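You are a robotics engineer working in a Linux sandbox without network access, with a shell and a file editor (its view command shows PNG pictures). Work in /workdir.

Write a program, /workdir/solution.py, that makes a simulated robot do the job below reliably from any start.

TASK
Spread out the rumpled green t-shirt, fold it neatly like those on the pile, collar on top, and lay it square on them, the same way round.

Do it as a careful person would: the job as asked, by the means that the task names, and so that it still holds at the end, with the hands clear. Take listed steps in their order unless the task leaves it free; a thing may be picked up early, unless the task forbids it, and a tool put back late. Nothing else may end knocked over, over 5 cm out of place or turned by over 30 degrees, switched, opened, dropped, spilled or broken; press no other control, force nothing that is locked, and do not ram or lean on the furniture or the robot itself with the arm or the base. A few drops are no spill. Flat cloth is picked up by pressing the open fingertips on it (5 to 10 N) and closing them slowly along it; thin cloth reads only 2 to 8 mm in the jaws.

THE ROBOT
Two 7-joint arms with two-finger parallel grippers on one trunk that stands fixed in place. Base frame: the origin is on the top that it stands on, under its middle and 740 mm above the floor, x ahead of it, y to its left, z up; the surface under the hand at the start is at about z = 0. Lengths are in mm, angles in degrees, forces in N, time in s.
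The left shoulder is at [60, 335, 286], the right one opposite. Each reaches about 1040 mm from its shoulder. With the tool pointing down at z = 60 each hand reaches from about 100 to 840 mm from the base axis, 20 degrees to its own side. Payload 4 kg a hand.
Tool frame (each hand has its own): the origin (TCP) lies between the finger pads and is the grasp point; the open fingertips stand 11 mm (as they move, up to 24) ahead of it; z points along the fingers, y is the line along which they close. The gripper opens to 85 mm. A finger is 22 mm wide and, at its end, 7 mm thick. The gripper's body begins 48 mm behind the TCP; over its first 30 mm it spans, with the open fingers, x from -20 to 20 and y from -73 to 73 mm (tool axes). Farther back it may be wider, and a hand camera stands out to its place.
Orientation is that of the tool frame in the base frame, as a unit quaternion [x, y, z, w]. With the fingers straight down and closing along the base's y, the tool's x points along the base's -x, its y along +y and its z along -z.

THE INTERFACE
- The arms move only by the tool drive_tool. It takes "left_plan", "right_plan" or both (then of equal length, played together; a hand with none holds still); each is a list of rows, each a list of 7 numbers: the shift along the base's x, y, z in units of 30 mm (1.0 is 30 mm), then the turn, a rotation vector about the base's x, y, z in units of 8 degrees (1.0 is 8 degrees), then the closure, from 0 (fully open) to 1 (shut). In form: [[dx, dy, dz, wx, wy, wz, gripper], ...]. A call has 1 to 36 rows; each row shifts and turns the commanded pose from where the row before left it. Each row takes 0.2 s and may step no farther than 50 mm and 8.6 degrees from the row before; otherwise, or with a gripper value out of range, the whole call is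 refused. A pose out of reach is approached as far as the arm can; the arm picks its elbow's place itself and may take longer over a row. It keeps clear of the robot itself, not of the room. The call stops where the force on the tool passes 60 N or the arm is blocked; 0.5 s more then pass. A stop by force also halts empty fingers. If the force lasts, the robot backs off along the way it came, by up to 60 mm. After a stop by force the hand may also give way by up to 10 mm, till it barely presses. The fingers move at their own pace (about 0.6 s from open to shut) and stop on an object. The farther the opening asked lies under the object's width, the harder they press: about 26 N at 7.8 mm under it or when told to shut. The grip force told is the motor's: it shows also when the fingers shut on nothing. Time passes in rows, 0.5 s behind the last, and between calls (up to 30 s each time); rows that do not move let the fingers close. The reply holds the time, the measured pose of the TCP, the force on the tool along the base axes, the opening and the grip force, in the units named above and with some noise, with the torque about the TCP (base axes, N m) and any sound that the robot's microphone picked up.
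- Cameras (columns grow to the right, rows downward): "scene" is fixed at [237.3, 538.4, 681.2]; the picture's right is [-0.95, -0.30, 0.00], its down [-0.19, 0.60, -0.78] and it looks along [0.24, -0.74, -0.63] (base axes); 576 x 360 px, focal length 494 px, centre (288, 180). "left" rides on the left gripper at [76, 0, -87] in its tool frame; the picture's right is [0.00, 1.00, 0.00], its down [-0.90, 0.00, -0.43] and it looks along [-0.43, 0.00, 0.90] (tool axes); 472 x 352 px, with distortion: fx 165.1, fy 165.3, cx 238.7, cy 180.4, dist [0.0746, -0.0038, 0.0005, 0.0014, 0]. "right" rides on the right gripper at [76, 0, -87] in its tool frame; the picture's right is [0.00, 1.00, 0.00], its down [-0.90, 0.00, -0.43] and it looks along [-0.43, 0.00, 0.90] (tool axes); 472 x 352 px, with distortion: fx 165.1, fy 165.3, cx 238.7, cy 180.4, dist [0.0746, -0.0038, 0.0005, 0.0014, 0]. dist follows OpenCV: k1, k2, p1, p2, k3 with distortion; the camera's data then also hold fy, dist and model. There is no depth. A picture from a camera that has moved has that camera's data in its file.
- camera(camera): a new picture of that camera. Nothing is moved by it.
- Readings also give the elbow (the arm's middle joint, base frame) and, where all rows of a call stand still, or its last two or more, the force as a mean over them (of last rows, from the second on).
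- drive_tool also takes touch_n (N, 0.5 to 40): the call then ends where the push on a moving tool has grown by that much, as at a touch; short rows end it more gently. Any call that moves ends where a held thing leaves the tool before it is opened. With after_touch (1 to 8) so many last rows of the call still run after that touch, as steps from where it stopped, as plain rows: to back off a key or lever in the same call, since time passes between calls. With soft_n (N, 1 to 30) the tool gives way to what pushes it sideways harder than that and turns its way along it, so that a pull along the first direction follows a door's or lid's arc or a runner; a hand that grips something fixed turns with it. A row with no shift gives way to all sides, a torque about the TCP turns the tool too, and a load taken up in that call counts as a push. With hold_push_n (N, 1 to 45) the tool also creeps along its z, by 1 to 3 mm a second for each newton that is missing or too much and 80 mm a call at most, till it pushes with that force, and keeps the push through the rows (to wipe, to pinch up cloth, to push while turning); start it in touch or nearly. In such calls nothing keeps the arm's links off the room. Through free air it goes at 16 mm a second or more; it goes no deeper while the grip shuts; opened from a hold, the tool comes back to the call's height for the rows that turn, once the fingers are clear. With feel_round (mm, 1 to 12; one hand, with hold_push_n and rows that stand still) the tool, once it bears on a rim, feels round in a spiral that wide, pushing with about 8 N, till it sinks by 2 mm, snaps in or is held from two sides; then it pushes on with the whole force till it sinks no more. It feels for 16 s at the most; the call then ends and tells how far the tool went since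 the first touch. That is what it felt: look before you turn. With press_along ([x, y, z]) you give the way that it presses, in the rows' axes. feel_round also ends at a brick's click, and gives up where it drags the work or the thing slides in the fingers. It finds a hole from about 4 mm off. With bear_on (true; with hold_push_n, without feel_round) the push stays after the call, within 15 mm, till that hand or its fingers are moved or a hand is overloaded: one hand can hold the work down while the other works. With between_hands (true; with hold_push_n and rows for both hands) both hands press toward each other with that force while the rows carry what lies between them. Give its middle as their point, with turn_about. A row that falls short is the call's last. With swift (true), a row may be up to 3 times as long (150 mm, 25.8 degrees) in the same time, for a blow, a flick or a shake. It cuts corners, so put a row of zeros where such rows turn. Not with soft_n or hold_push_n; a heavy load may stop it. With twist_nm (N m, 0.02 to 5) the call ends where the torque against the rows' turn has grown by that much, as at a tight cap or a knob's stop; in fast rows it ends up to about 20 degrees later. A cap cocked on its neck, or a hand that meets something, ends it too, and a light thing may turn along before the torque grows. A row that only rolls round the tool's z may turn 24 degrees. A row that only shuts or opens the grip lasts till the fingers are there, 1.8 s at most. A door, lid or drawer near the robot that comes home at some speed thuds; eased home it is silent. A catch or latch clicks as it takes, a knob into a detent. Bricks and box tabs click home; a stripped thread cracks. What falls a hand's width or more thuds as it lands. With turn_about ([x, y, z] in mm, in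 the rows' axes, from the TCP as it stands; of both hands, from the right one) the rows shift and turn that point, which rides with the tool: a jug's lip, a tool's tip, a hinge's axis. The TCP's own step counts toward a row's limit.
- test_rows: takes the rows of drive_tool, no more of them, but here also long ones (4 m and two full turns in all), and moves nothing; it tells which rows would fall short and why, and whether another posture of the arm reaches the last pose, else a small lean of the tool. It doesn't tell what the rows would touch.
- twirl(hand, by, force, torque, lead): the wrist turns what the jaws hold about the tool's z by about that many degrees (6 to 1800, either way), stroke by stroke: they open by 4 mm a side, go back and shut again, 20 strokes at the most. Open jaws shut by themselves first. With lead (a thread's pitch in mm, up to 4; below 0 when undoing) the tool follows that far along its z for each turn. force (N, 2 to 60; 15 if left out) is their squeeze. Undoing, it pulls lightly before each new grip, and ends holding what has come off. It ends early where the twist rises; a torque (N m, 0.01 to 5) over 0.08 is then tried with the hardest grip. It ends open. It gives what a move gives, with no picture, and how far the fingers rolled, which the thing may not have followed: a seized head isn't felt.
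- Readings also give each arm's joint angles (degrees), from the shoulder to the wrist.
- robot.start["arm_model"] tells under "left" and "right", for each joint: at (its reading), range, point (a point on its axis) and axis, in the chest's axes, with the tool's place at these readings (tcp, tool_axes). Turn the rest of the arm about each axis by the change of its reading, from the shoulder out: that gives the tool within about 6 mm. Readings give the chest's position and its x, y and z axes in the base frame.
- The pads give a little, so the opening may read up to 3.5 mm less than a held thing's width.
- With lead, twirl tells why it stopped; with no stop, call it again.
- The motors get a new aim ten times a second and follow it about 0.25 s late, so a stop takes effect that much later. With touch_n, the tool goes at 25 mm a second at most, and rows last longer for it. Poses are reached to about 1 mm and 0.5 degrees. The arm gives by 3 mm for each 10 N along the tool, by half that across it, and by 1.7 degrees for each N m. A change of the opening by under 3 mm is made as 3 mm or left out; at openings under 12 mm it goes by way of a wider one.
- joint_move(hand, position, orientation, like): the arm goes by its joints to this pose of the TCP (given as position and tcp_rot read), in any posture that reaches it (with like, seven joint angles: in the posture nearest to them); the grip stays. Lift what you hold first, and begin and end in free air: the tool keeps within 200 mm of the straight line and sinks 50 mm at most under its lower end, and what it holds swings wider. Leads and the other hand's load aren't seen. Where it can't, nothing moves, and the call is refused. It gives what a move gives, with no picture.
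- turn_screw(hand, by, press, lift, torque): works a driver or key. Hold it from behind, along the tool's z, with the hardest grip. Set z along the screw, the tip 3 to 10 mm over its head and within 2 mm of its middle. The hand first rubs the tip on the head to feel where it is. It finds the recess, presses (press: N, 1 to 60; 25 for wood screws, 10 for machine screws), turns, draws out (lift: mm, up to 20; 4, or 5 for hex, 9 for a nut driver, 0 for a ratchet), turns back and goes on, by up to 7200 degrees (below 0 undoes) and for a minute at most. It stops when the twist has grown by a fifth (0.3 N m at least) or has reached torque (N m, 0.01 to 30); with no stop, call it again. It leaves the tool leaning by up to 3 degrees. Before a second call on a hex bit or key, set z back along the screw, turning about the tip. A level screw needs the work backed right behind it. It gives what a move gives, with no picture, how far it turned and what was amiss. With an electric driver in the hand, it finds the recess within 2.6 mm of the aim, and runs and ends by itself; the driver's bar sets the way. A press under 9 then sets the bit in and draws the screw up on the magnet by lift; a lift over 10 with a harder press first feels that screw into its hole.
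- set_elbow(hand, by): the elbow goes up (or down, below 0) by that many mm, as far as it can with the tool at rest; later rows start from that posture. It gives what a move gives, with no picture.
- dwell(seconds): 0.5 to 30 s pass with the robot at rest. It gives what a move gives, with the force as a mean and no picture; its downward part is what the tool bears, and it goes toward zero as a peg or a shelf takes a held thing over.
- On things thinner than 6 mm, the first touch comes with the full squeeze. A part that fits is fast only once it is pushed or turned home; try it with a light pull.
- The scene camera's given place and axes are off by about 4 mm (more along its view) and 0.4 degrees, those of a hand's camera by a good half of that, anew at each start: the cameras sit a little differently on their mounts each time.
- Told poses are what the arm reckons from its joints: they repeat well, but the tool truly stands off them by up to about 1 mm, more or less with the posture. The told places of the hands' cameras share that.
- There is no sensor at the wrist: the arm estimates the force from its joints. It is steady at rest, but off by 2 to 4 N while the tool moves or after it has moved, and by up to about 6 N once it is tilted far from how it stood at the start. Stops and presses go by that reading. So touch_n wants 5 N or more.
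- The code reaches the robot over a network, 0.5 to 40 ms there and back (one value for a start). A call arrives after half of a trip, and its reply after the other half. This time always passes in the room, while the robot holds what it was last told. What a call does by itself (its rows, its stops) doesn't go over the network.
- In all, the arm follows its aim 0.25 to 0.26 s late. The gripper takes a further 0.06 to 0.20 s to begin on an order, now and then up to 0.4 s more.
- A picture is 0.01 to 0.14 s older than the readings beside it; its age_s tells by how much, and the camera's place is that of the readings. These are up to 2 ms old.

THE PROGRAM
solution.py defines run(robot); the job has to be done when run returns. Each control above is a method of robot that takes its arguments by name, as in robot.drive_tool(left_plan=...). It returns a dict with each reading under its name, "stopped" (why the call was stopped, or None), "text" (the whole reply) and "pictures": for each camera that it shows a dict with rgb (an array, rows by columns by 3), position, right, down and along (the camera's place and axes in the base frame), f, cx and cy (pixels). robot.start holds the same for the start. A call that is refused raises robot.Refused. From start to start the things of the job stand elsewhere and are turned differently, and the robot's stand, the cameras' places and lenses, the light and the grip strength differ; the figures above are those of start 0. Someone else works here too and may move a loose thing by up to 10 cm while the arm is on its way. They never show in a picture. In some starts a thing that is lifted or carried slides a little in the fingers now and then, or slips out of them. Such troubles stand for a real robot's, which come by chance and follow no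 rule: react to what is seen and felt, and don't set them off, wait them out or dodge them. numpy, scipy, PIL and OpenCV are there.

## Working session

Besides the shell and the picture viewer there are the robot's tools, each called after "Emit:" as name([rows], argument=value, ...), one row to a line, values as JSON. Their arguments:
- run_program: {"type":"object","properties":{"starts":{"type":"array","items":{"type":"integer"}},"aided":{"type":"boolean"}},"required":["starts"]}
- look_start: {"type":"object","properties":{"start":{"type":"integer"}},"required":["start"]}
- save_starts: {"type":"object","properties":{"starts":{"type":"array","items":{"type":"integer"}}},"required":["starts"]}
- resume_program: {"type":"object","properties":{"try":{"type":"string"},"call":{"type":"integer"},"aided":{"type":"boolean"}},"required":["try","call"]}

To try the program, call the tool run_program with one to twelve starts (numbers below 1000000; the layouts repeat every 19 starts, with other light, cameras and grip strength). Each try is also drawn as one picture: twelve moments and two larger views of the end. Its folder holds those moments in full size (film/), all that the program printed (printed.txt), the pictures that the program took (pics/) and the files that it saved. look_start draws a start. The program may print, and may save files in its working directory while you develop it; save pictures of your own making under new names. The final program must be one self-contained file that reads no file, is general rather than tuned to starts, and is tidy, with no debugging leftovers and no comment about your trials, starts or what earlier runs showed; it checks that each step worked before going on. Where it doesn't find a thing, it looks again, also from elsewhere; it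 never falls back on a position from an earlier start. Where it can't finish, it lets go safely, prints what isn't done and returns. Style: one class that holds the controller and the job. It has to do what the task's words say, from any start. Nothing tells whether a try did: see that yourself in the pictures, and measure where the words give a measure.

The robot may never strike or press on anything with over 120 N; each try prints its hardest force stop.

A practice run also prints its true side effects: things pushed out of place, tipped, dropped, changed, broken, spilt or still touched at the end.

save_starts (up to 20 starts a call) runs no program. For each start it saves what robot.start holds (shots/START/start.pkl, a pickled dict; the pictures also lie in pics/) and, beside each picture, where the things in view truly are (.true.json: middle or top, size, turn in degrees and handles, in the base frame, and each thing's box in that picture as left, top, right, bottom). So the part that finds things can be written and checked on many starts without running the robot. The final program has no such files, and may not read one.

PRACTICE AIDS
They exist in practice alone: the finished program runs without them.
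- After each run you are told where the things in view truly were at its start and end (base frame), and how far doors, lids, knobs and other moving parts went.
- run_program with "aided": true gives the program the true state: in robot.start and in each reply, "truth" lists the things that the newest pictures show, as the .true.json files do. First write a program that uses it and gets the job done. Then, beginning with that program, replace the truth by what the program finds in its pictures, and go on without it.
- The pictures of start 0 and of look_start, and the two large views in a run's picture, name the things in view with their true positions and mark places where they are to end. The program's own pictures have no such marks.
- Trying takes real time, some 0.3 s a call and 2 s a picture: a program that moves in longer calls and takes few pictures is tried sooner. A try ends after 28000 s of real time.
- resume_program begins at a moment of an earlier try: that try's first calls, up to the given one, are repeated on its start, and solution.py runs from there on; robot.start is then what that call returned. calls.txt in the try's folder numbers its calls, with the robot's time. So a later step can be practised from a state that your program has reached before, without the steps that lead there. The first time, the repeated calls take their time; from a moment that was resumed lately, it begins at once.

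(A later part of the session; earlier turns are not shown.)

View /workdir/dev/a.png

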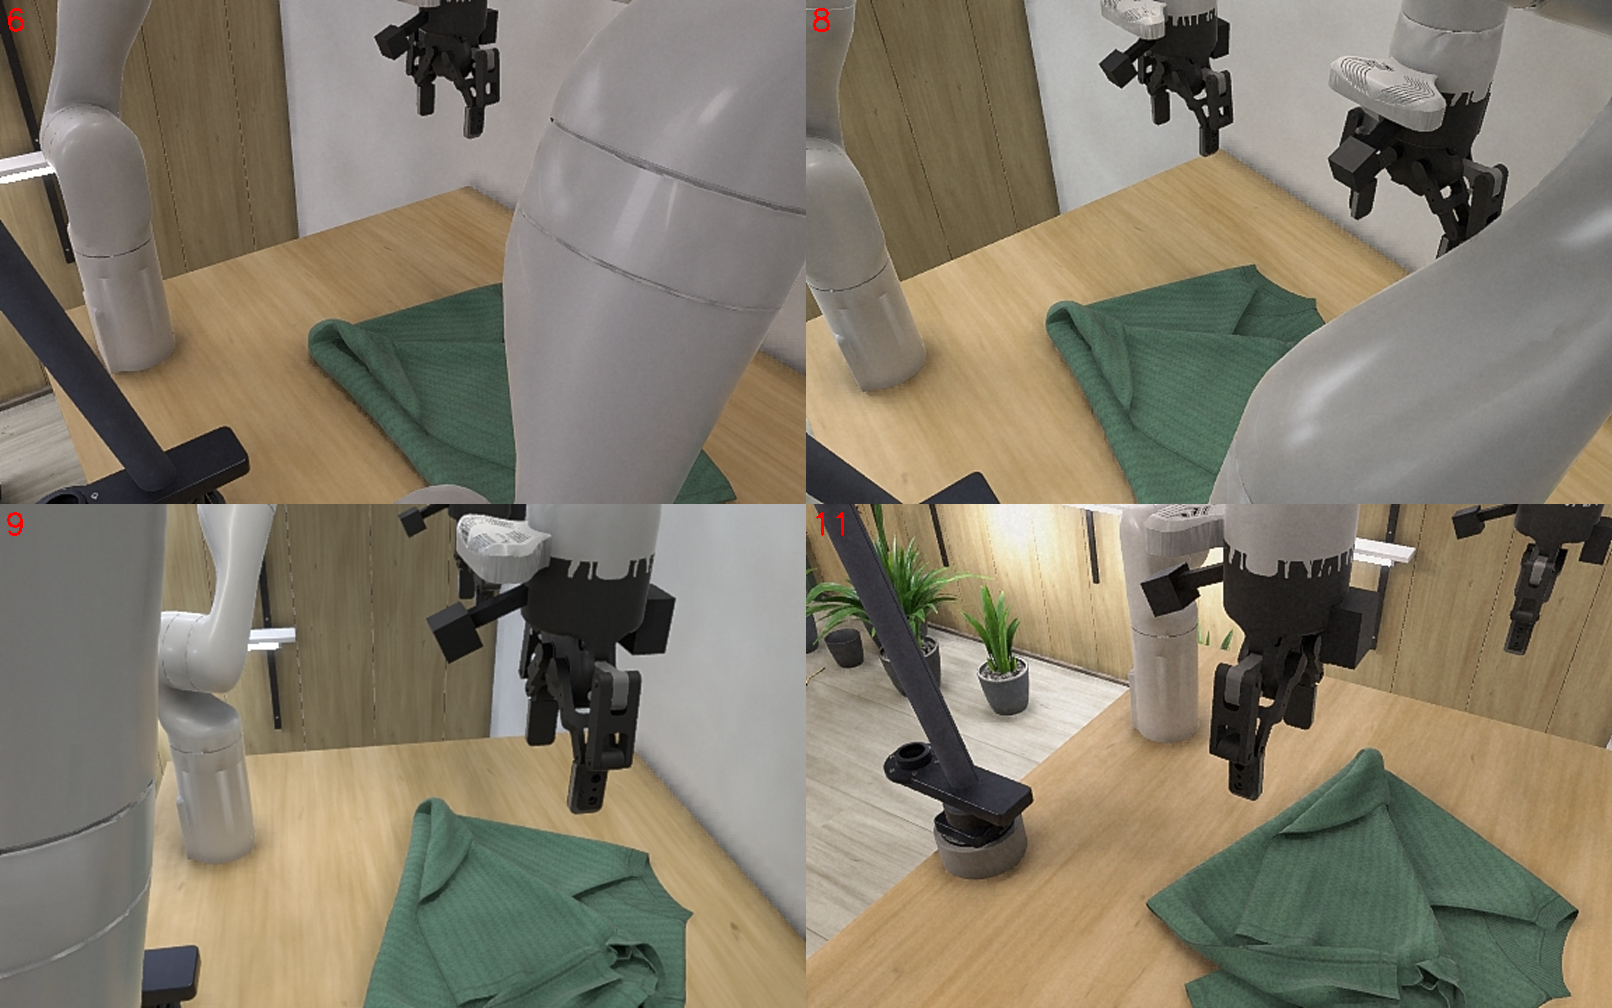

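```bash
cd /workdir; cat > dev/lib.py <<'EOF'
import numpy as np, cv2, pickle, time
from scipy.spatial.transform import Rotation as Rot
DOWN = Rot.from_quat([0,1,0,0])
def ori(yaw=0., pitch=0., roll=0.):
    """tool down; pitch>0 swings the fingers toward -x (camera looks straight down at 25.6); then yaw about z"""
    return Rot.from_euler('z',yaw,degrees=True)*Rot.from_euler('y',pitch,degrees=True)*Rot.from_euler('x',roll,degrees=True)*DOWN
class Bot:
    def __init__(s, robot):
        s.r=robot; s.last=robot.start; s.g={h:(0. if robot.start[h+'_width']>80 else (1. if robot.start[h+'_width']<12 else 1-robot.start[h+'_width']/85)) for h in('left','right')}; s.n=0
    def pos(s,h): return np.array(s.last[h+'_position'],float)
    def rot(s,h): return Rot.from_quat(s.last[h+'_tcp_rot'])
    def drive(s,**k):
        r=s.r.drive_tool(**k); s.last=r
        if r['stopped']: print('STOP',r['stopped'])
        return r
    def path(s, left=None, right=None, step=45., turn=8., **k):
        """left/right: list of (pos, rot or None, grip or None) waypoints, same count"""
        way={h:w for h,w in (('left',left),('right',right)) if w is not None}
        cur={h:(s.pos(h),s.rot(h)) for h in way}; rows={h:[] for h in way}
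        for i in range(len(next(iter(way.values())))):
            seg={}; n=1
            for h in way:
                p,R,g=(list(way[h][i])+[None,None])[:3]
                p=cur[h][0] if p is None else np.array(p,float); R=cur[h][1] if R is None else R
                dp=p-cur[h][0]; dr=np.degrees((R*cur[h][1].inv()).as_rotvec())
                n=max(n,int(np.ceil(np.linalg.norm(dp)/step)),int(np.ceil(np.linalg.norm(dr)/turn)))
                g0=s.g[h]
                if g is not None: s.g[h]=g
                seg[h]=(dp,dr,g0,s.g[h]); cur[h]=(p,R)
            for h,(dp,dr,g0,g1) in seg.items():
                for j in range(n): rows[h].append([*(dp/n/30),*(dr/n/8),float(g0+(g1-g0)*(j+1)/n)])
        N=len(next(iter(rows.values())))
        for a in range(0,N,36):
            r=s.drive(**{h+'_plan':[[float(x) for x in q] for q in rows[h][a:a+36]] for h in rows},**k)
            if r['stopped']: break
        return r
    def go(s,left=None,right=None,**k):
        return s.path(left=None if left is None else [left], right=None if right is None else [right],**k)
    def pic(s,c,tag=''):
        r=s.r.camera(camera=c); p=r['pictures'][c]
        pickle.dump({'pic':p,'truth':r.get('truth')},open(f'p{s.n:02d}_{c}{tag}.pkl','wb')); s.n+=1
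        return p
    def show(s,tag=''):
        L=s.last
        print(tag,'t',L['t'],*[f"{h[0]}: p{L[h+'_position']} F{L[h+'_contact_force']} w{L[h+'_width']} g{L[h+'_grasp_force']}" for h in('left','right')])
def project(p,P):
    d=np.asarray(P,float)-p['position']; z=d@p['along']; zz=np.maximum(z,1e-3); x=d@p['right']/zz; y=d@p['down']/zz
    ok=z>10
    if 'dist' in p:
        k1,k2,p1,p2,k3=p['dist']; r2=x*x+y*y; ok&=r2<4; q=1+k1*r2+k2*r2**2+k3*r2**3
        x,y=x*q+2*p1*x*y+p2*(r2+2*x*x), y*q+p1*(r2+2*y*y)+2*p2*x*y
    return np.where(ok,p['f']*x+p['cx'],-1e3),np.where(ok,p.get('fy',p['f'])*y+p['cy'],-1e3)
def ortho(p,x0,x1,y0,y1,z=0,res=1.):
    """picture with +x up and +y to the left"""
    X,Y=np.meshgrid(np.arange(x1,x0,-res),np.arange(y1,y0,-res),indexing='ij')
    u,v=project(p,np.stack([X,Y,np.full_like(X,z,dtype=float)],-1))
    return cv2.remap(np.ascontiguousarray(p['rgb']),u.astype(np.float32),v.astype(np.float32),cv2.INTER_CUBIC)
EOF
cat > solution.py <<'EOF'
import sys; sys.path.insert(0,'/workdir/dev')
from lib import *
def run(robot):
    b=Bot(robot); t=time.time()
    r=b.go(left=([330,60,420],ori(0,15)), right=([340,-480,380],ori(0,15)))
    print(r['text']); print(r.keys(), r['pictures'].keys()); print(time.time()-t)
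    b.pic('left'); b.pic('right'); b.pic('scene')
    b.go(left=([420,120,170],ori(0,20)), right=([430,-490,180],ori(0,20))); b.pic('left'); b.pic('right')
    b.go(left=([400,-80,170],ori(0,20))); b.pic('left')
    b.go(left=([560,20,140],ori(0,20))); b.pic('left')
    b.go(left=([300,0,170],ori(0,20))); b.pic('left')
    b.show(); print(time.time()-t)
EOF
```

```text
(no output)
```

Emit:
run_program(starts=[0], aided=true)

```text
start 0: the program ran to its end; ended at 12 s after 13 calls; force stops 0; side effects: none; picture: runs/002_start0/film.png
truly, at the start (base frame, mm): green t-shirt middle [368.0, 57.0, 9.0], its own corners (two of the hem, then the upper outer ends) [[257.0, -39.0, 10.0], [419.0, -54.0, 38.0], [339.0, -225.0, 1.0], [268.0, 67.0, 7.0]], the middle of its top edge [598.0, 60.0, 2.0], 39% lying open; folded green t-shirt middle [345.0, -491.0, 29.0], turned -89.0 degrees; folded green t-shirt middle [363.0, -498.0, 9.0], turned -91.0 degrees
truly, at the end (base frame, mm): green t-shirt middle [368.0, 57.0, 9.0], its own corners (two of the hem, then the upper outer ends) [[257.0, -39.0, 10.0], [419.0, -54.0, 38.0], [339.0, -225.0, 1.0], [268.0, 67.0, 7.0]], the middle of its top edge [598.0, 60.0, 2.0], 39% lying open; folded green t-shirt middle [345.0, -491.0, 29.0], turned -89.0 degrees; folded green t-shirt middle [363.0, -498.0, 9.0], turned -91.0 degrees; green tape gun middle [207.0, -771.0, 29.0], turned 2.0 degrees
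t: 2.7
left_position: [329.1, 60.7, 420.0]
left_tcp_rot: [-0.001, 0.991, 0.001, -0.131]
left_contact_force: [1.1, 1.5, -1.4]
left_wrist_torque: [-0.31, 0.44, -0.16]
left_width: 85.3
left_grasp_force: 0.0
left_joint angles: [13.1, 22.2, -40.5, 65.2, 2.5, 106.9, 127.8]
left_elbow: [212.0, 301.9, 677.1]
right_position: [340.7, -479.5, 380.5]
right_tcp_rot: [-0.002, 0.992, 0.0, -0.13]
right_contact_force: [1.2, -1.0, -1.5]
right_wrist_torque: [0.19, 0.21, 0.03]
right_width: 85.3
right_grasp_force: 0.0
right_joint angles: [-71.9, 27.2, -79.1, 81.7, 25.5, 107.3, 175.5]
right_elbow: [108.0, -511.1, 663.3]
left joints allow a turn about the tool's z of: [80.0, -320.0]
right joints allow a turn about the tool's z of: [360.0, -20.0]
chest position: [-0.0, 0.1, 285.9]
chest axes: [[1.0, 0.0, 0.0], [0.0, 1.0, 0.0], [0.0, 0.0, 1.0]]
dict_keys(['stopped', 'text', 't', 'left_position', 'left_tcp_rot', 'left_contact_force', 'left_wrist_torque', 'left_width', 'left_grasp_force', 'left_joint angles', 'left_elbow', 'right_position', 'right_tcp_rot', 'right_contact_force', 'right_wrist_torque', 'right_width', 'right_grasp_force', 'right_joint angles', 'right_elbow', "left joints allow a turn about the tool's z of", "right joints allow a turn about the tool's z of", 'chest position', 'chest axes', 'truth', 'pictures']) dict_keys([])
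2.505911111831665
STOP stopped in row 5 (left hand): the arm was blocked (forearm on something outside); the commanded pose is now the measured one
 t 12.2 l: p[300.2, 0.6, 170.3] F[0.6, 1.2, -2.7] w85.3 g0.0 r: p[429.0, -490.4, 179.6] F[1.2, -0.6, -0.1] w85.3 g0.1
19.641934156417847
```

```bash
cd /workdir; ls runs/002_start0 runs/002_start0/*/; cat runs/002_start0/calls.txt; cat > dev/v.py <<'EOF'
import sys; sys.path.insert(0,'/workdir/dev')
from lib import *
import glob
def load(d,n): return pickle.load(open(glob.glob(f'{d}/**/p{n:02d}_*.pkl',recursive=True)[0],'rb'))
def grid(im,x0,x1,y0,y1,res=1.,step=100):
    im=im.copy()
    for x in range(int(np.ceil(x0/step))*step,int(x1)+1,step):
        r=int((x1-x)/res); cv2.line(im,(0,r),(8,r),(255,255,0),1); cv2.putText(im,str(x),(10,r+4),0,.4,(255,255,0),1)
        for y in range(int(np.ceil(y0/step))*step,int(y1)+1,step):
            cv2.circle(im,(int((y1-y)/res),r),1,(255,255,0),-1)
    for y in range(int(np.ceil(y0/step))*step,int(y1)+1,step):
        c=int((y1-y)/res); cv2.line(im,(c,0),(c,8),(255,255,0),1); cv2.putText(im,str(y),(c-12,20),0,.4,(255,255,0),1)
    return im
def save(name,im): cv2.imwrite('/workdir/dev/'+name,im[...,::-1])
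EOF
cd dev; python3 -c "
from v import *
d='../runs/002_start0'
a=load(d,0); b=load(d,1)
print(a['truth'])
B=(-100,800,-200,700); A=grid(ortho(a['pic'],-100,800,-300,700,0,1.2),-100,800,-300,700,1.2)
C=grid(ortho(b['pic'],-100,800,-900,-200,35,1.2),-100,800,-900,-200,1.2)
save('a.png',np.hstack([A,C]))
"
```

```text
runs/002_start0:
calls.txt
film
film.png
p00_left.pkl
p01_right.pkl
p02_scene.pkl
p03_left.pkl
p04_right.pkl
p05_left.pkl
p06_left.pkl
p07_left.pkl
pics
printed.txt
solution.py

runs/002_start0/film/:
00_0s.png
01_0s.png
02_3s.png
03_3s.png
04_3s.png
05_3s.png
06_8s.png
07_8s.png
08_8s.png
09_8s.png
10_12s.png
11_12s.png

runs/002_start0/pics/:
000_left.json
000_left.png
000_right.json
000_right.png
000_scene.json
000_scene.png
002_left.json
002_left.png
003_right.json
003_right.png
004_scene.json
004_scene.png
006_left.json
006_left.png
007_right.json
007_right.png
010_left.json
010_left.png
012_left.json
012_left.png
014_left.json
014_left.png
1 2.7 s drive_tool
2 2.7 s camera
3 2.7 s camera
4 2.8 s camera
5 5.5 s drive_tool
6 5.5 s camera
7 5.5 s camera
8 7.8 s drive_tool
9 7.8 s camera
10 10.3 s drive_tool
11 10.4 s camera
12 12.2 s drive_tool
13 12.3 s camera
[{'name': 'green t-shirt', 'centre': [368.0, 57.0, 9.0], 'corners': [[376.0, 293.0, 30.0], [155.0, -22.0, 12.0], [314.0, -234.0, 2.0], [612.0, 88.0, 8.0]], 'top_z': 62.0, 'own_corners': [[257.0, -39.0, 10.0], [419.0, -54.0, 38.0], [339.0, -225.0, 1.0], [268.0, 67.0, 7.0]], 'lies_open': 0.39, 'neck': [598.0, 60.0, 2.0]}, {'name': 'folded green t-shirt', 'centre': [345.0, -491.0, 29.0], 'size': [286.0, 372.0, 20.0], 'yaw': -89.0, 'tilt': 0, 'foot_top_z': [20.0, 39.0]}, {'name': 'folded green t-shirt', 'centre': [363.0, -498.0, 9.0], 'size': [286.0, 372.0, 20.0], 'yaw': -91.0, 'tilt': 0, 'foot_top_z':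 [-4.0, 22.0]}]
```

View /workdir/dev/a.png

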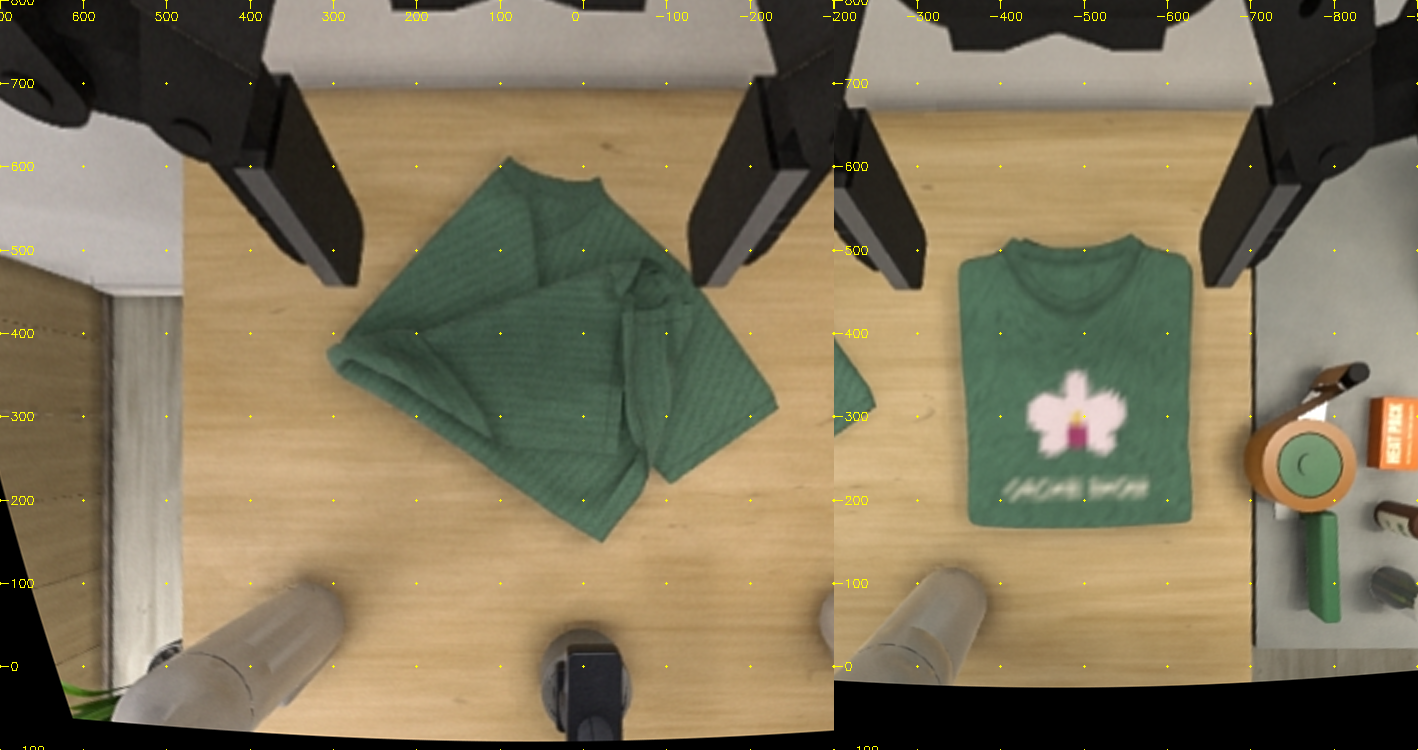

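```bash
cd /workdir/dev; python3 -c "
from v import *
d='../runs/002_start0'
ims=[]
for n in (3,5,6,7):
    a=load(d,n)['pic']; i=cv2.resize(a['rgb'][:260],None,fx=1.75,fy=1.75,interpolation=cv2.INTER_CUBIC)
    i=np.clip((i.astype(float)-25)*1.9,0,255).astype(np.uint8); ims.append(i)
save('a.png',np.vstack([np.hstack(ims[:2]),np.hstack(ims[2:])]))
"
```

```text
(no output)
```

View /workdir/dev/a.png

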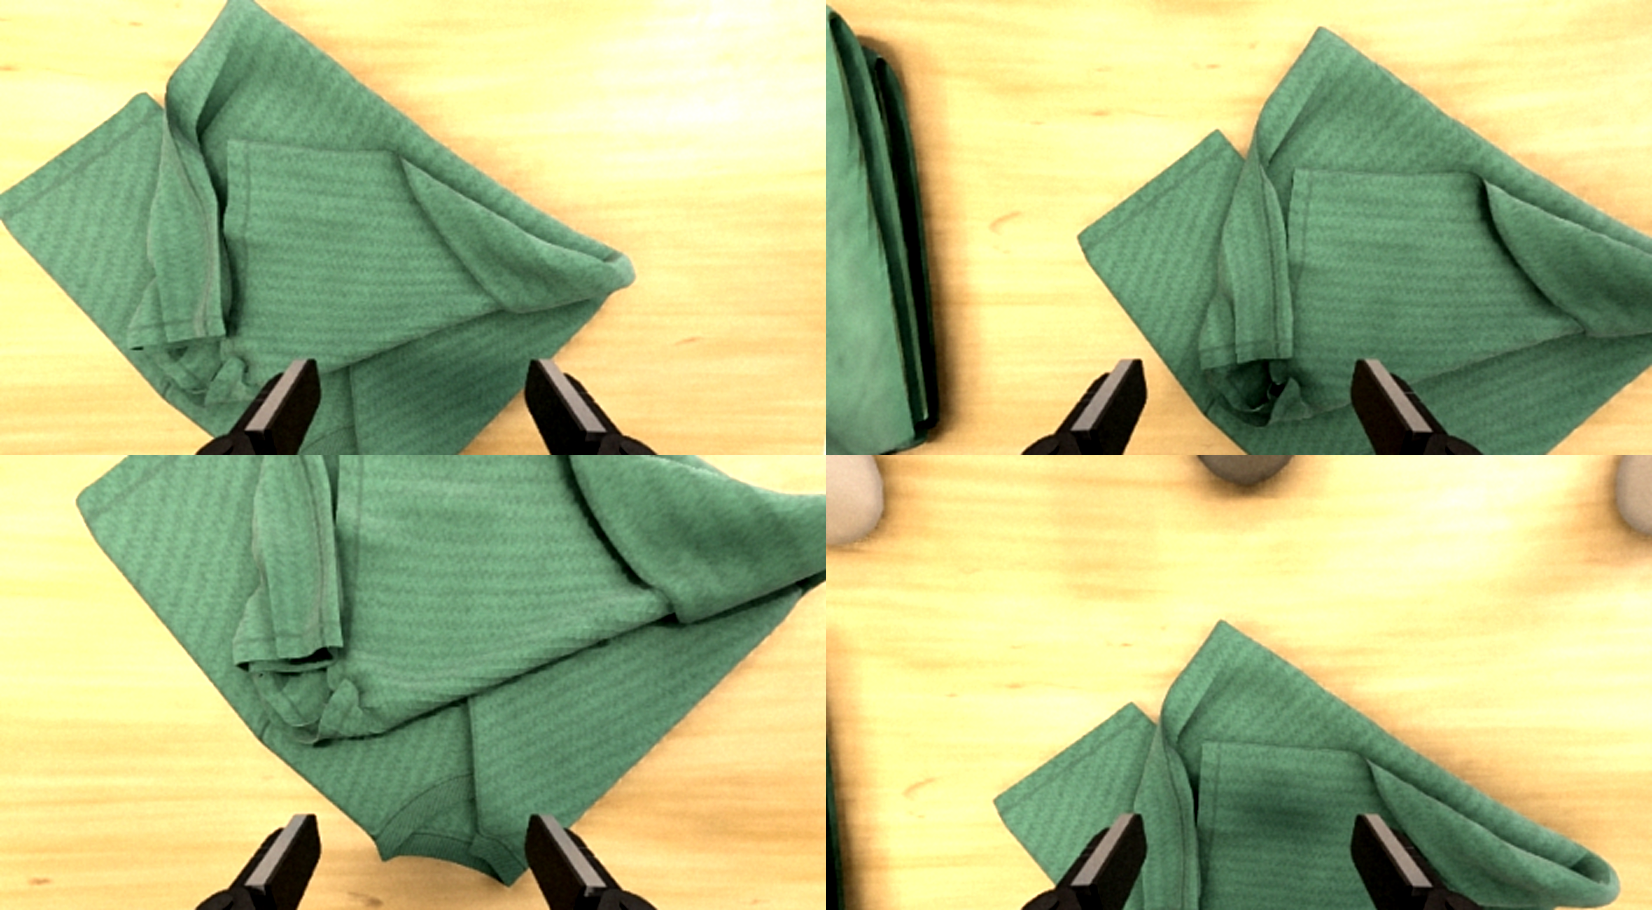

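View /workdir/runs/002_start0/film.png

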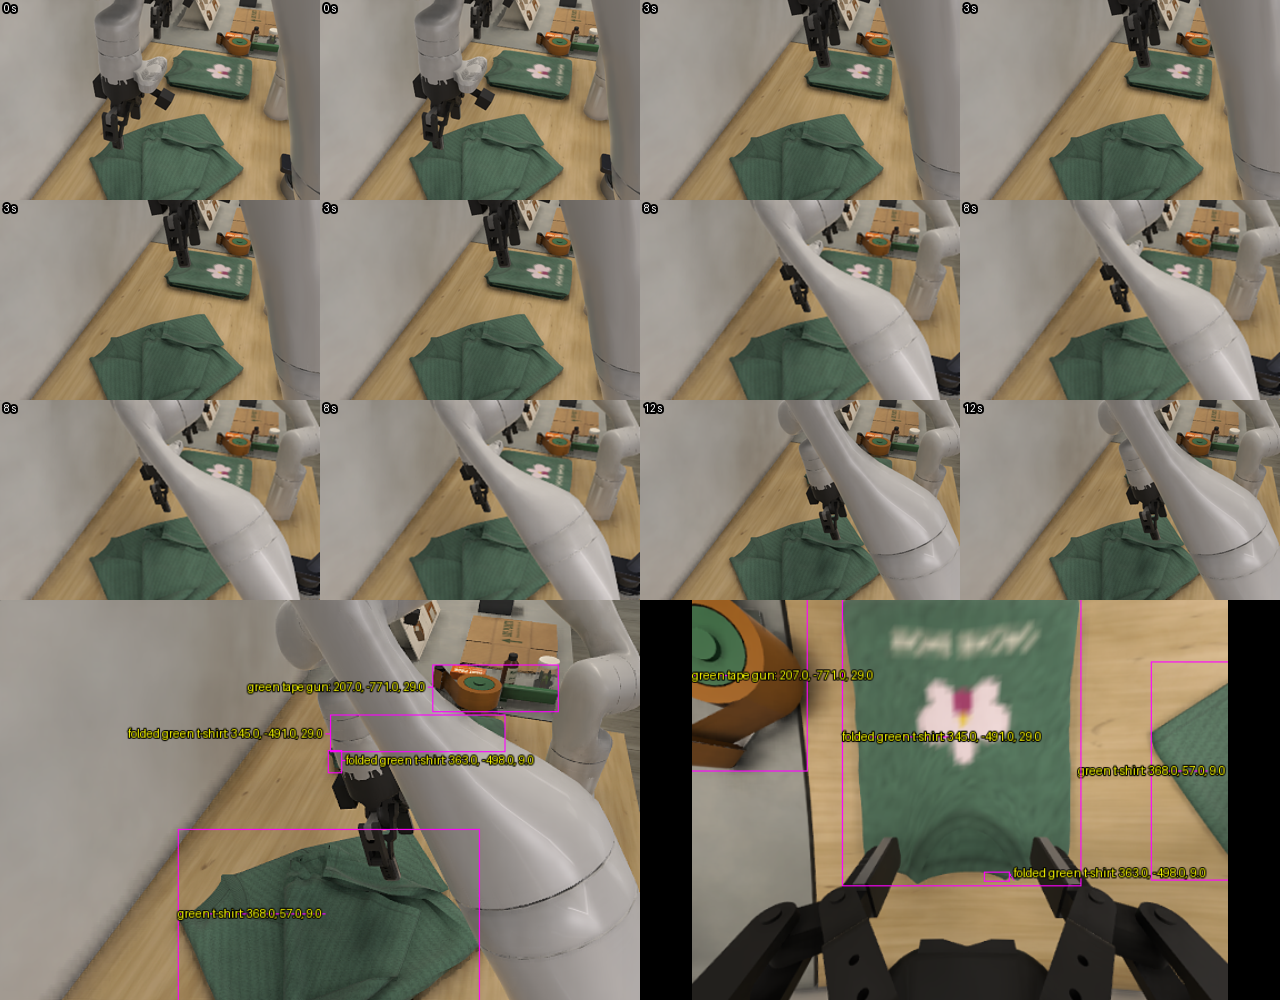

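```bash
cd /workdir; cat >> dev/lib.py <<'EOF'
def pinch(b, pts, width=40., push=7., nrows=8, z0=45.):
    """pts: hand -> (xy, rot)"""
    g=1-width/85
    b.go(**{h:([*p[:2],z0+60],R,g) for h,(p,R) in pts.items()})
    b.go(**{h:([*p[:2],z0],R,g) for h,(p,R) in pts.items()})
    for h,(p,R) in pts.items():
        n=int(z0/5)+1
        r=b.drive(**{h+'_plan':[[0,0,-5/30,0,0,0,g]]*n},touch_n=5); b.show('touch')
        r=b.drive(**{h+'_plan':[[0,0,0,0,0,0,g]]*3+[[0,0,0,0,0,0,g+(1-g)*(i+1)/nrows] for i in range(nrows)]+[[0,0,0,0,0,0,1]]*2},hold_push_n=push); b.g[h]=1.; b.show('shut')
EOF
cat > solution.py <<'EOF'
import sys; sys.path.insert(0,'/workdir/dev')
from lib import *
def tr(b):
    for t in b.last.get('truth',[]):
        if 'own_corners' in t: print('   ',t['own_corners'],t['neck'],t['lies_open'],t['top_z'])
def run(robot):
    b=Bot(robot); t=time.time()
    pinch(b,{'left':([275,-22],ori(0))},width=30,z0=60)
    print(b.last['text'])
    b.go(left=([275,-22,100],)); b.show(); print(time.time()-t)
    b.go(right=([330,-250,250],ori(90,-30)));b.pic('right');b.pic('left'); tr(b)
    b.go(left=([275,100,250],),step=30); b.show(); b.pic('right'); b.pic('scene'); tr(b)
    b.go(left=([250,300,250],),step=30); b.show(); b.pic('right'); b.pic('scene'); tr(b)
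    b.go(left=([250,400,60],),step=30); b.go(left=(None,None,0.5)); b.show()
    b.go(left=([330,100,420],ori(0,15),0),right=([400,-400,300],ori(0))); b.pic('left'); tr(b)
    b.show(); print(time.time()-t)
EOF
```

```text
(no output)
```

Emit:
run_program(starts=[0], aided=true)

```text
start 0: the program ran to its end; ended at 30 s after 18 calls; force stops 0; side effects: none; picture: runs/003_start0/film.png
truly, at the start (base frame, mm): green t-shirt middle [368.0, 57.0, 9.0], its own corners (two of the hem, then the upper outer ends) [[257.0, -39.0, 10.0], [419.0, -54.0, 38.0], [339.0, -225.0, 1.0], [268.0, 67.0, 7.0]], the middle of its top edge [598.0, 60.0, 2.0], 39% lying open; folded green t-shirt middle [345.0, -491.0, 29.0], turned -89.0 degrees; folded green t-shirt middle [363.0, -498.0, 9.0], turned -91.0 degrees
truly, at the end (base frame, mm): green t-shirt middle [336.0, 100.0, 12.0], its own corners (two of the hem, then the upper outer ends) [[230.0, 401.0, 3.0], [251.0, 26.0, 31.0], [336.0, -222.0, 1.0], [267.0, 66.0, 5.0]], the middle of its top edge [598.0, 60.0, 2.0], 45% lying open; folded green t-shirt middle [345.0, -491.0, 29.0], turned -89.0 degrees; folded green t-shirt middle [363.0, -498.0, 9.0], turned -91.0 degrees
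STOP stopped in row 8 (left hand): the force on the tool changed by as much as was asked; the commanded pose now lies on the row's line, as far along as the tool got
touch t 5.7 l: p[275.6, -22.5, 31.0] F[-0.3, 1.5, 3.2] w30.3 g0.1 r: p[484.8, -246.2, 307.0] F[0.0, 0.0, -0.1] w85.3 g0.1
shut t 13.9 l: p[276.0, -22.9, 30.7] F[-0.3, 0.5, 6.7] w3.1 g8.3 r: p[484.8, -246.2, 307.0] F[0.2, 0.1, -0.1] w85.3 g0.0
t: 13.9
left_position: [276.0, -22.9, 30.7]
left_tcp_rot: [0.0, 1.0, -0.004, 0.004]
left_contact_force: [-0.3, 0.5, 6.7]
left_mean force: [-0.11, 0.66, 6.69]
left_wrist_torque: [-0.11, 0.14, 0.0]
left_width: 3.1
left_grasp_force: 8.3
left_joint angles: [41.0, 41.5, -25.4, 112.6, 32.5, 32.3, 91.3]
left_elbow: [273.0, 152.8, 602.9]
right_position: [484.8, -246.2, 307.0]
right_tcp_rot: [0.001, 1.0, 0.0, 0.001]
right_contact_force: [0.2, 0.1, -0.1]
right_mean force: [-0.02, 0.14, -0.05]
right_wrist_torque: [-0.01, 0.03, 0.01]
right_width: 85.3
right_grasp_force: 0.0
right_joint angles: [-27.9, 29.2, -62.7, 84.2, 26.0, 82.2, 144.7]
right_elbow: [233.0, -431.0, 656.0]
left joints allow a turn about the tool's z of: [110.0, -360.0]
chest position: [-0.0, 0.1, 285.9]
chest axes: [[1.0, 0.0, 0.0001], [0.0, 1.0, 0.0], [-0.0001, 0.0, 1.0]]
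 t 14.8 l: p[273.8, -20.8, 96.3] F[1.4, 0.7, -0.3] w3.1 g6.7 r: p[484.8, -246.2, 307.0] F[-0.1, 0.2, 0.0] w85.3 g0.1
129.66435718536377
    [[254.0, -22.0, 61.0], [414.0, -52.0, 43.0], [336.0, -222.0, 1.0], [269.0, 65.0, 7.0]] [598.0, 60.0, 2.0] 0.39 82.0
 t 20.5 l: p[275.2, 99.8, 249.3] F[-0.1, 0.4, -0.9] w2.7 g7.4 r: p[329.6, -250.0, 249.4] F[1.8, -1.8, 1.5] w85.3 g0.0
    [[254.0, 100.0, 217.0], [345.0, -68.0, 21.0], [336.0, -222.0, 1.0], [269.0, 65.0, 7.0]] [598.0, 60.0, 2.0] 0.39 234.0
 t 22.6 l: p[249.1, 299.9, 250.4] F[1.8, 0.9, -0.3] w2.7 g7.2 r: p[329.5, -250.0, 249.3] F[1.9, -1.9, 1.3] w85.3 g0.2
    [[229.0, 302.0, 214.0], [257.0, 23.0, 27.0], [336.0, -222.0, 1.0], [267.0, 66.0, 5.0]] [598.0, 60.0, 2.0] 0.43 235.0
 t 26.6 l: p[250.5, 357.9, 140.1] F[1.6, -1.1, -1.3] w43.2 g0.1 r: p[329.5, -250.0, 249.4] F[1.8, -2.1, 1.5] w85.3 g0.2
    [[230.0, 401.0, 3.0], [251.0, 26.0, 31.0], [336.0, -222.0, 1.0], [267.0, 66.0, 5.0]] [598.0, 60.0, 2.0] 0.45 60.0
 t 29.5 l: p[330.5, 100.1, 419.5] F[1.6, 1.0, -3.4] w85.3 g0.1 r: p[400.6, -400.5, 299.8] F[0.7, -0.3, -0.6] w85.3 g0.1
243.53177452087402
```

```bash
cd /workdir/dev; cat ../runs/003_start0/calls.txt | tr '\n' ';'; python3 -c "
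from v import *
d='../runs/003_start0'
ims=[load(d,n)['pic']['rgb'][:352,:472] for n in (0,1,2,4)]
A=grid(ortho(load(d,6)['pic'],50,700,-300,500,5,650/704),50,700,-300,500,650/704)[:704]
save('a.png',np.hstack([np.vstack([np.hstack(ims[:2]),np.hstack(ims[2:])]),A]))
"
```

```text
1 2.7 s drive_tool;2 3.6 s drive_tool;3 5.7 s drive_tool;4 13.9 s drive_tool;5 14.8 s drive_tool;6 17.7 s drive_tool;7 17.7 s camera;8 17.8 s camera;9 20.5 s drive_tool;10 20.5 s camera;11 20.5 s camera;12 22.6 s drive_tool;13 22.6 s camera;14 22.6 s camera;15 25.5 s drive_tool;16 26.6 s drive_tool;17 29.5 s drive_tool;18 29.5 s camera;
```

View /workdir/dev/a.png

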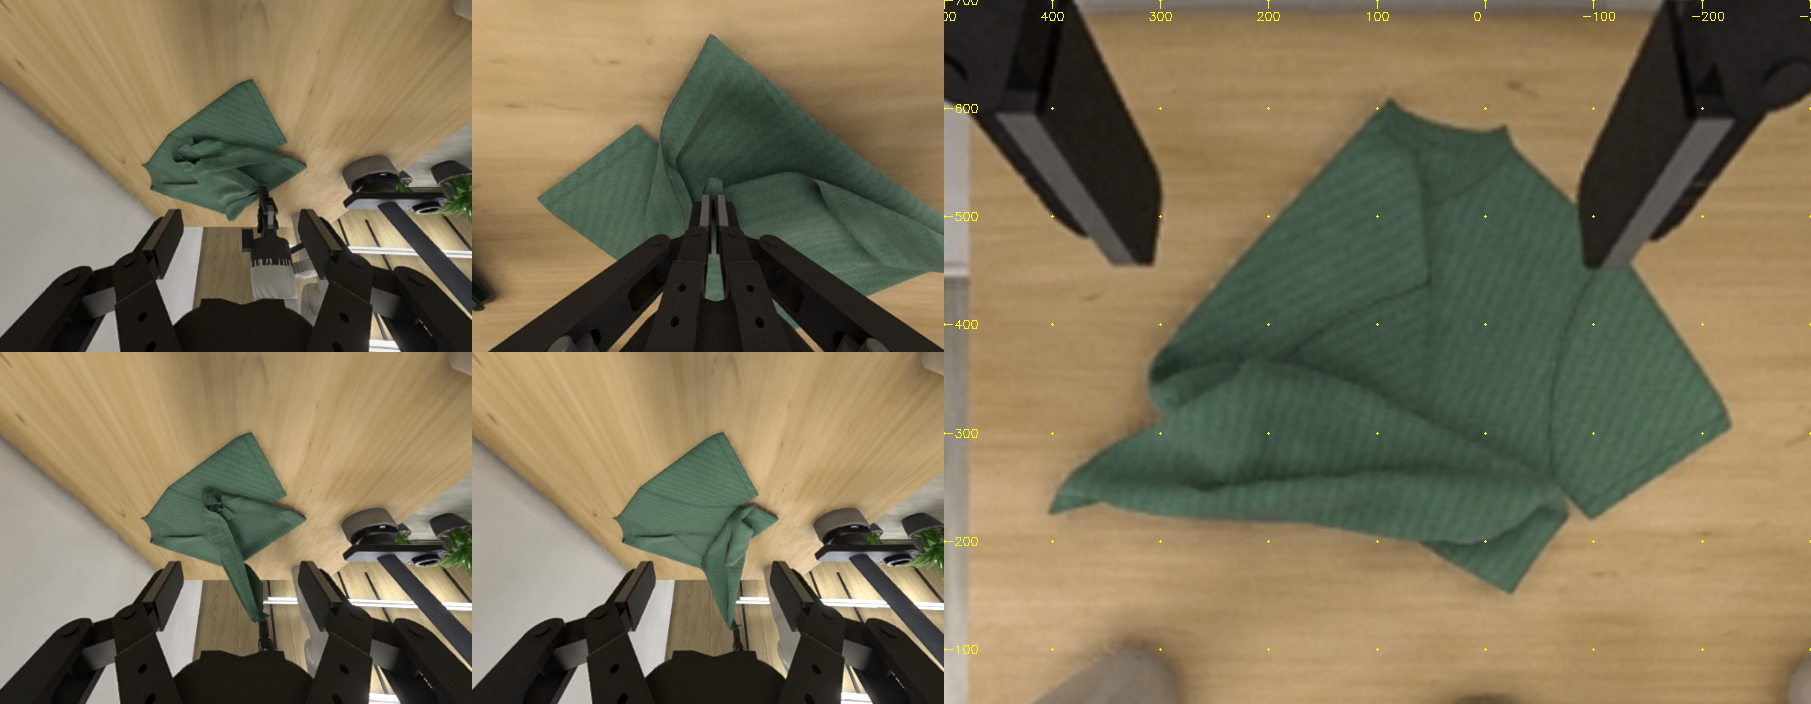

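```bash
cd /workdir; python3 - <<'EOF'
s=open('dev/lib.py').read()
s=s[:s.index('def pinch')]
s=s.replace("""        r=s.r.drive_tool(**k); s.last=r
""","""        t=time.time(); t0=s.last['t']; r=s.r.drive_tool(**k); s.last=r; s.log.append(f"{r['t']-t0:.1f}/{time.time()-t:.0f}")
""").replace("s.n=0","s.n=0; s.log=[]").replace("print('STOP',r['stopped'])","print('STOP',r['stopped'][:110])")
s+='''
def lean(az, tilt, yaw=0.):
    """wrist leaning toward azimuth az by tilt; yaw about the vertical first"""
    a=np.radians(az)
    return Rot.from_rotvec(np.radians(tilt)*np.array([-np.sin(a),np.cos(a),0]))*ori(yaw)
def squeeze(b, hs, push=7., nrows=4, wait=3):
    plan={}
    for h in hs:
        g=b.g[h]
        plan[h+'_plan']=[[0,0,0,0,0,0,g]]*wait+[[0.004*(-1)**i,0,0,0,0,0,g+(1-g)*(i+1)/nrows] for i in range(nrows)]+[[0,0,0,0,0,0,1]]
        b.g[h]=1.
    r=b.drive(**plan,hold_push_n=push); b.show('shut'); return r
def shirt(b):
    for t in b.last.get('truth',[]):
        if 'own_corners' in t: return t
def tr(b):
    t=shirt(b)
    if t: print('   ',np.array(t['own_corners']+[t['neck']]).astype(int).tolist(),t['lies_open'],t['top_z'])
'''
open('dev/lib.py','w').write(s)
EOF
cat > solution.py <<'EOF'
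import sys; sys.path.insert(0,'/workdir/dev')
from lib import *
def run(robot):
    b=Bot(robot); t=time.time(); print('clock',time.strftime('%T'))
    T=shirt(b); A,B=np.array(T['own_corners'][:2]); g=1-30/85
    if T['centre'][0]<400:
        b.path(left=[([275,-12,120],lean(130,12),g),([275,-22,45],)], right=[([405,-72,140],lean(-50,12),g),([405,-62,50],)])
        squeeze(b,['left','right'])
        b.path(left=[([275,0,150],),([300,230,300],ori(0)),([350,260,600],ori(0,-45)),([400,260,780],ori(0,-75))], right=[([380,-80,170],),([300,-150,300],ori(0)),([350,-170,600],ori(0,-45)),([400,-170,780],ori(0,-75))]); b.show(); tr(b)
        b.pic('scene')
        b.path(left=[([560,260,700],ori(0,-65)),([350,240,300],ori(0)),([170,215,60],ori(0,15))],right=[([560,-170,700],ori(0,-65)),([350,-190,300],ori(0)),([170,-215,60],ori(0,15))]); b.show(); tr(b)
        b.go(left=(None,None,.6),right=(None,None,.6))
        b.go(left=([330,30,450],ori(0,15),0),right=([400,-400,300],ori(0))); b.pic('left'); tr(b)
    else:
        b.path(left=[([*A[:2]+[15,20],120],ori(0),g),([*A[:2]+[15,20],45],)])
        squeeze(b,['left'],nrows=2,wait=2)
        b.go(left=([300,100,200],)); b.show(); tr(b); b.pic('left')
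    print(b.log); print(time.time()-t,'clock',time.strftime('%T'))
EOF
```

```text
(no output)
```

Emit:
run_program(starts=[0,12,18,11], aided=true)

```text
start 0: the program ran to its end; ended at 30 s after 8 calls; force stops 0; side effects: none; picture: runs/004_start0/film.png
truly, at the start (base frame, mm): green t-shirt middle [368.0, 57.0, 9.0], its own corners (two of the hem, then the upper outer ends) [[257.0, -39.0, 10.0], [419.0, -54.0, 38.0], [339.0, -225.0, 1.0], [268.0, 67.0, 7.0]], the middle of its top edge [598.0, 60.0, 2.0], 39% lying open; folded green t-shirt middle [345.0, -491.0, 29.0], turned -89.0 degrees; folded green t-shirt middle [363.0, -498.0, 9.0], turned -91.0 degrees
truly, at the end (base frame, mm): green t-shirt middle [389.0, 29.0, 10.0], its own corners (two of the hem, then the upper outer ends) [[166.0, 195.0, 35.0], [168.0, -194.0, 46.0], [493.0, -156.0, 1.0], [501.0, 267.0, 1.0]], the middle of its top edge [639.0, 25.0, 2.0], 66% lying open; folded green t-shirt middle [345.0, -491.0, 29.0], turned -89.0 degrees; folded green t-shirt middle [363.0, -498.0, 9.0], turned -91.0 degrees
clock 19:01:29
shut t 11.8 l: p[278.6, -24.8, 31.9] F[0.4, 2.9, 6.5] w7.5 g2.2 r: p[402.6, -58.8, 32.0] F[1.2, -2.8, 6.2] w8.2 g4.7
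 t 18.4 l: p[398.5, 260.8, 778.0] F[1.7, 0.2, 0.7] w2.4 g19.9 r: p[398.6, -170.5, 776.9] F[0.5, 0.5, 0.3] w4.1 g26.1
    [[422, 259, 745], [410, -170, 782], [383, -165, 209], [407, 262, 221], [420, 49, 118]] 0.1 797.0
 t 25.8 l: p[175.9, 215.3, 66.2] F[1.8, 0.1, -1.7] w2.0 g19.5 r: p[170.3, -214.8, 59.6] F[1.7, -0.9, 0.1] w3.7 g25.7
    [[144, 214, 42], [176, -214, 48], [493, -156, 1], [501, 267, 1], [639, 25, 2]] 0.66 52.0
    [[166, 195, 35], [168, -194, 46], [493, -156, 1], [501, 267, 1], [639, 25, 2]] 0.66 51.0
['3.3/10', '8.5/90', '6.6/57', '7.4/51', '1.1/7', '2.8/11']
227.91236853599548 clock 19:05:17

start 12: the program ran to its end; ended at 11 s after 4 calls; force stops 0; side effects: none; picture: runs/004_start12/film.png
truly, at the start (base frame, mm): green t-shirt middle [434.0, 36.0, 9.0], its own corners (two of the hem, then the upper outer ends) [[335.0, -73.0, 10.0], [499.0, -68.0, 38.0], [440.0, -248.0, 1.0], [335.0, 33.0, 7.0]], the middle of its top edge [663.0, 67.0, 2.0], 39% lying open; folded green t-shirt middle [395.0, -491.0, 29.0], turned -89.0 degrees; folded green t-shirt middle [413.0, -498.0, 9.0], turned -91.0 degrees
truly, at the end (base frame, mm): green t-shirt middle [434.0, 35.0, 9.0], its own corners (two of the hem, then the upper outer ends) [[334.0, -71.0, 10.0], [499.0, -68.0, 38.0], [440.0, -248.0, 1.0], [335.0, 32.0, 7.0]], the middle of its top edge [663.0, 67.0, 2.0], 39% lying open; folded green t-shirt middle [395.0, -491.0, 29.0], turned -89.0 degrees; folded green t-shirt middle [413.0, -498.0, 9.0], turned -91.0 degrees
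clock 19:01:29
shut t 9.2 l: p[350.0, -54.5, 29.3] F[-1.6, -1.2, 6.6] w0.0 g26.7 r: p[491.3, -232.7, 313.0] F[0.1, 0.1, 0.0] w85.2 g0.0
 t 10.9 l: p[299.4, 102.1, 195.8] F[-1.1, -1.6, -1.2] w0.0 g26.2 r: p[491.3, -232.8, 312.9] F[0.2, 0.0, 0.3] w85.2 g0.0
    [[334, -71, 10], [499, -68, 38], [440, -248, 1], [335, 32, 7], [663, 67, 2]] 0.39 62.0
['2.3/4', '6.9/46', '1.7/8']
58.9631872177124 clock 19:02:28

start 18: the program ran to its end; ended at 6 s after 4 calls; force stops 0; side effects: none; picture: runs/004_start18/film.png
truly, at the start (base frame, mm): green t-shirt middle [426.0, -6.0, 9.0], its own corners (two of the hem, then the upper outer ends) [[315.0, -102.0, 10.0], [477.0, -117.0, 38.0], [397.0, -288.0, 1.0], [326.0, 4.0, 7.0]], the middle of its top edge [656.0, -3.0, 2.0], 39% lying open; folded green t-shirt middle [395.0, -541.0, 29.0], turned -89.0 degrees; folded green t-shirt middle [413.0, -548.0, 9.0], turned -91.0 degrees
truly, at the end (base frame, mm): green t-shirt middle [426.0, -6.0, 9.0], its own corners (two of the hem, then the upper outer ends) [[313.0, -99.0, 10.0], [477.0, -116.0, 38.0], [397.0, -288.0, 1.0], [326.0, 4.0, 7.0]], the middle of its top edge [656.0, -3.0, 2.0], 39% lying open; folded green t-shirt middle [395.0, -541.0, 29.0], turned -89.0 degrees; folded green t-shirt middle [413.0, -548.0, 9.0], turned -91.0 degrees
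clock 19:01:28
shut t 4.4 l: p[329.8, -82.5, 34.0] F[0.5, 0.5, 0.7] w0.0 g17.8 r: p[456.4, -295.1, 324.7] F[0.3, -0.3, 0.1] w85.3 g0.2
 t 6.1 l: p[299.0, 100.5, 200.1] F[0.1, -1.0, -0.7] w0.0 g17.7 r: p[456.3, -295.1, 324.7] F[0.0, -0.5, 0.2] w85.3 g0.0
    [[313, -99, 10], [477, -116, 38], [397, -288, 1], [326, 4, 7], [656, -3, 2]] 0.39 62.0
['2.5/4', '1.9/11', '1.7/6']
21.456231355667114 clock 19:01:49

start 11: the program ran to its end; ended at 5 s after 4 calls; force stops 0; side effects: none; picture: runs/004_start11/film.png
truly, at the start (base frame, mm): green t-shirt middle [410.0, 139.0, 9.0], its own corners (two of the hem, then the upper outer ends) [[324.0, 20.0, 10.0], [486.0, 44.0, 38.0], [448.0, -141.0, 1.0], [311.0, 125.0, 7.0]], the middle of its top edge [633.0, 197.0, 2.0], 39% lying open
truly, at the end (base frame, mm): green t-shirt middle [410.0, 139.0, 9.0], its own corners (two of the hem, then the upper outer ends) [[324.0, 20.0, 10.0], [486.0, 44.0, 38.0], [448.0, -141.0, 1.0], [311.0, 125.0, 7.0]], the middle of its top edge [633.0, 197.0, 2.0], 39% lying open
clock 19:01:29
shut t 4.3 l: p[359.4, 82.2, 127.3] F[1.0, -1.1, 0.3] w0.0 g23.9 r: p[375.2, -31.8, 307.8] F[0.2, -0.2, 0.1] w85.3 g0.1
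 t 5.4 l: p[299.8, 99.5, 200.3] F[-0.4, -0.4, -0.4] w0.0 g23.7 r: p[375.2, -31.8, 307.7] F[0.1, -0.1, 0.1] w85.3 g0.0
    [[324, 20, 10], [486, 44, 38], [448, -141, 1], [311, 125, 7], [633, 197, 2]] 0.39 62.0
['2.3/2', '2.0/2', '1.1/1']
7.4243857860565186 clock 19:01:37
```

```bash
cd /workdir/dev; python3 -c "
from v import *
d='../runs/004_start0'
A=grid(ortho(load(d,1)['pic'],50,720,-350,400,5,1),50,720,-350,400,1)
fs=sorted(glob.glob(d+'/film/*')); print([f.split('/')[-1] for f in fs])
ims=[cv2.resize(cv2.imread(f)[...,::-1],(536,335)) for f in (fs[7],fs[9])]
save('a.png',np.hstack([np.vstack(ims),A]))
"
```

```text
['00_0s.png', '01_0s.png', '02_12s.png', '03_12s.png', '04_18s.png', '05_18s.png', '06_18s.png', '07_18s.png', '08_26s.png', '09_26s.png', '10_30s.png', '11_30s.png']
```

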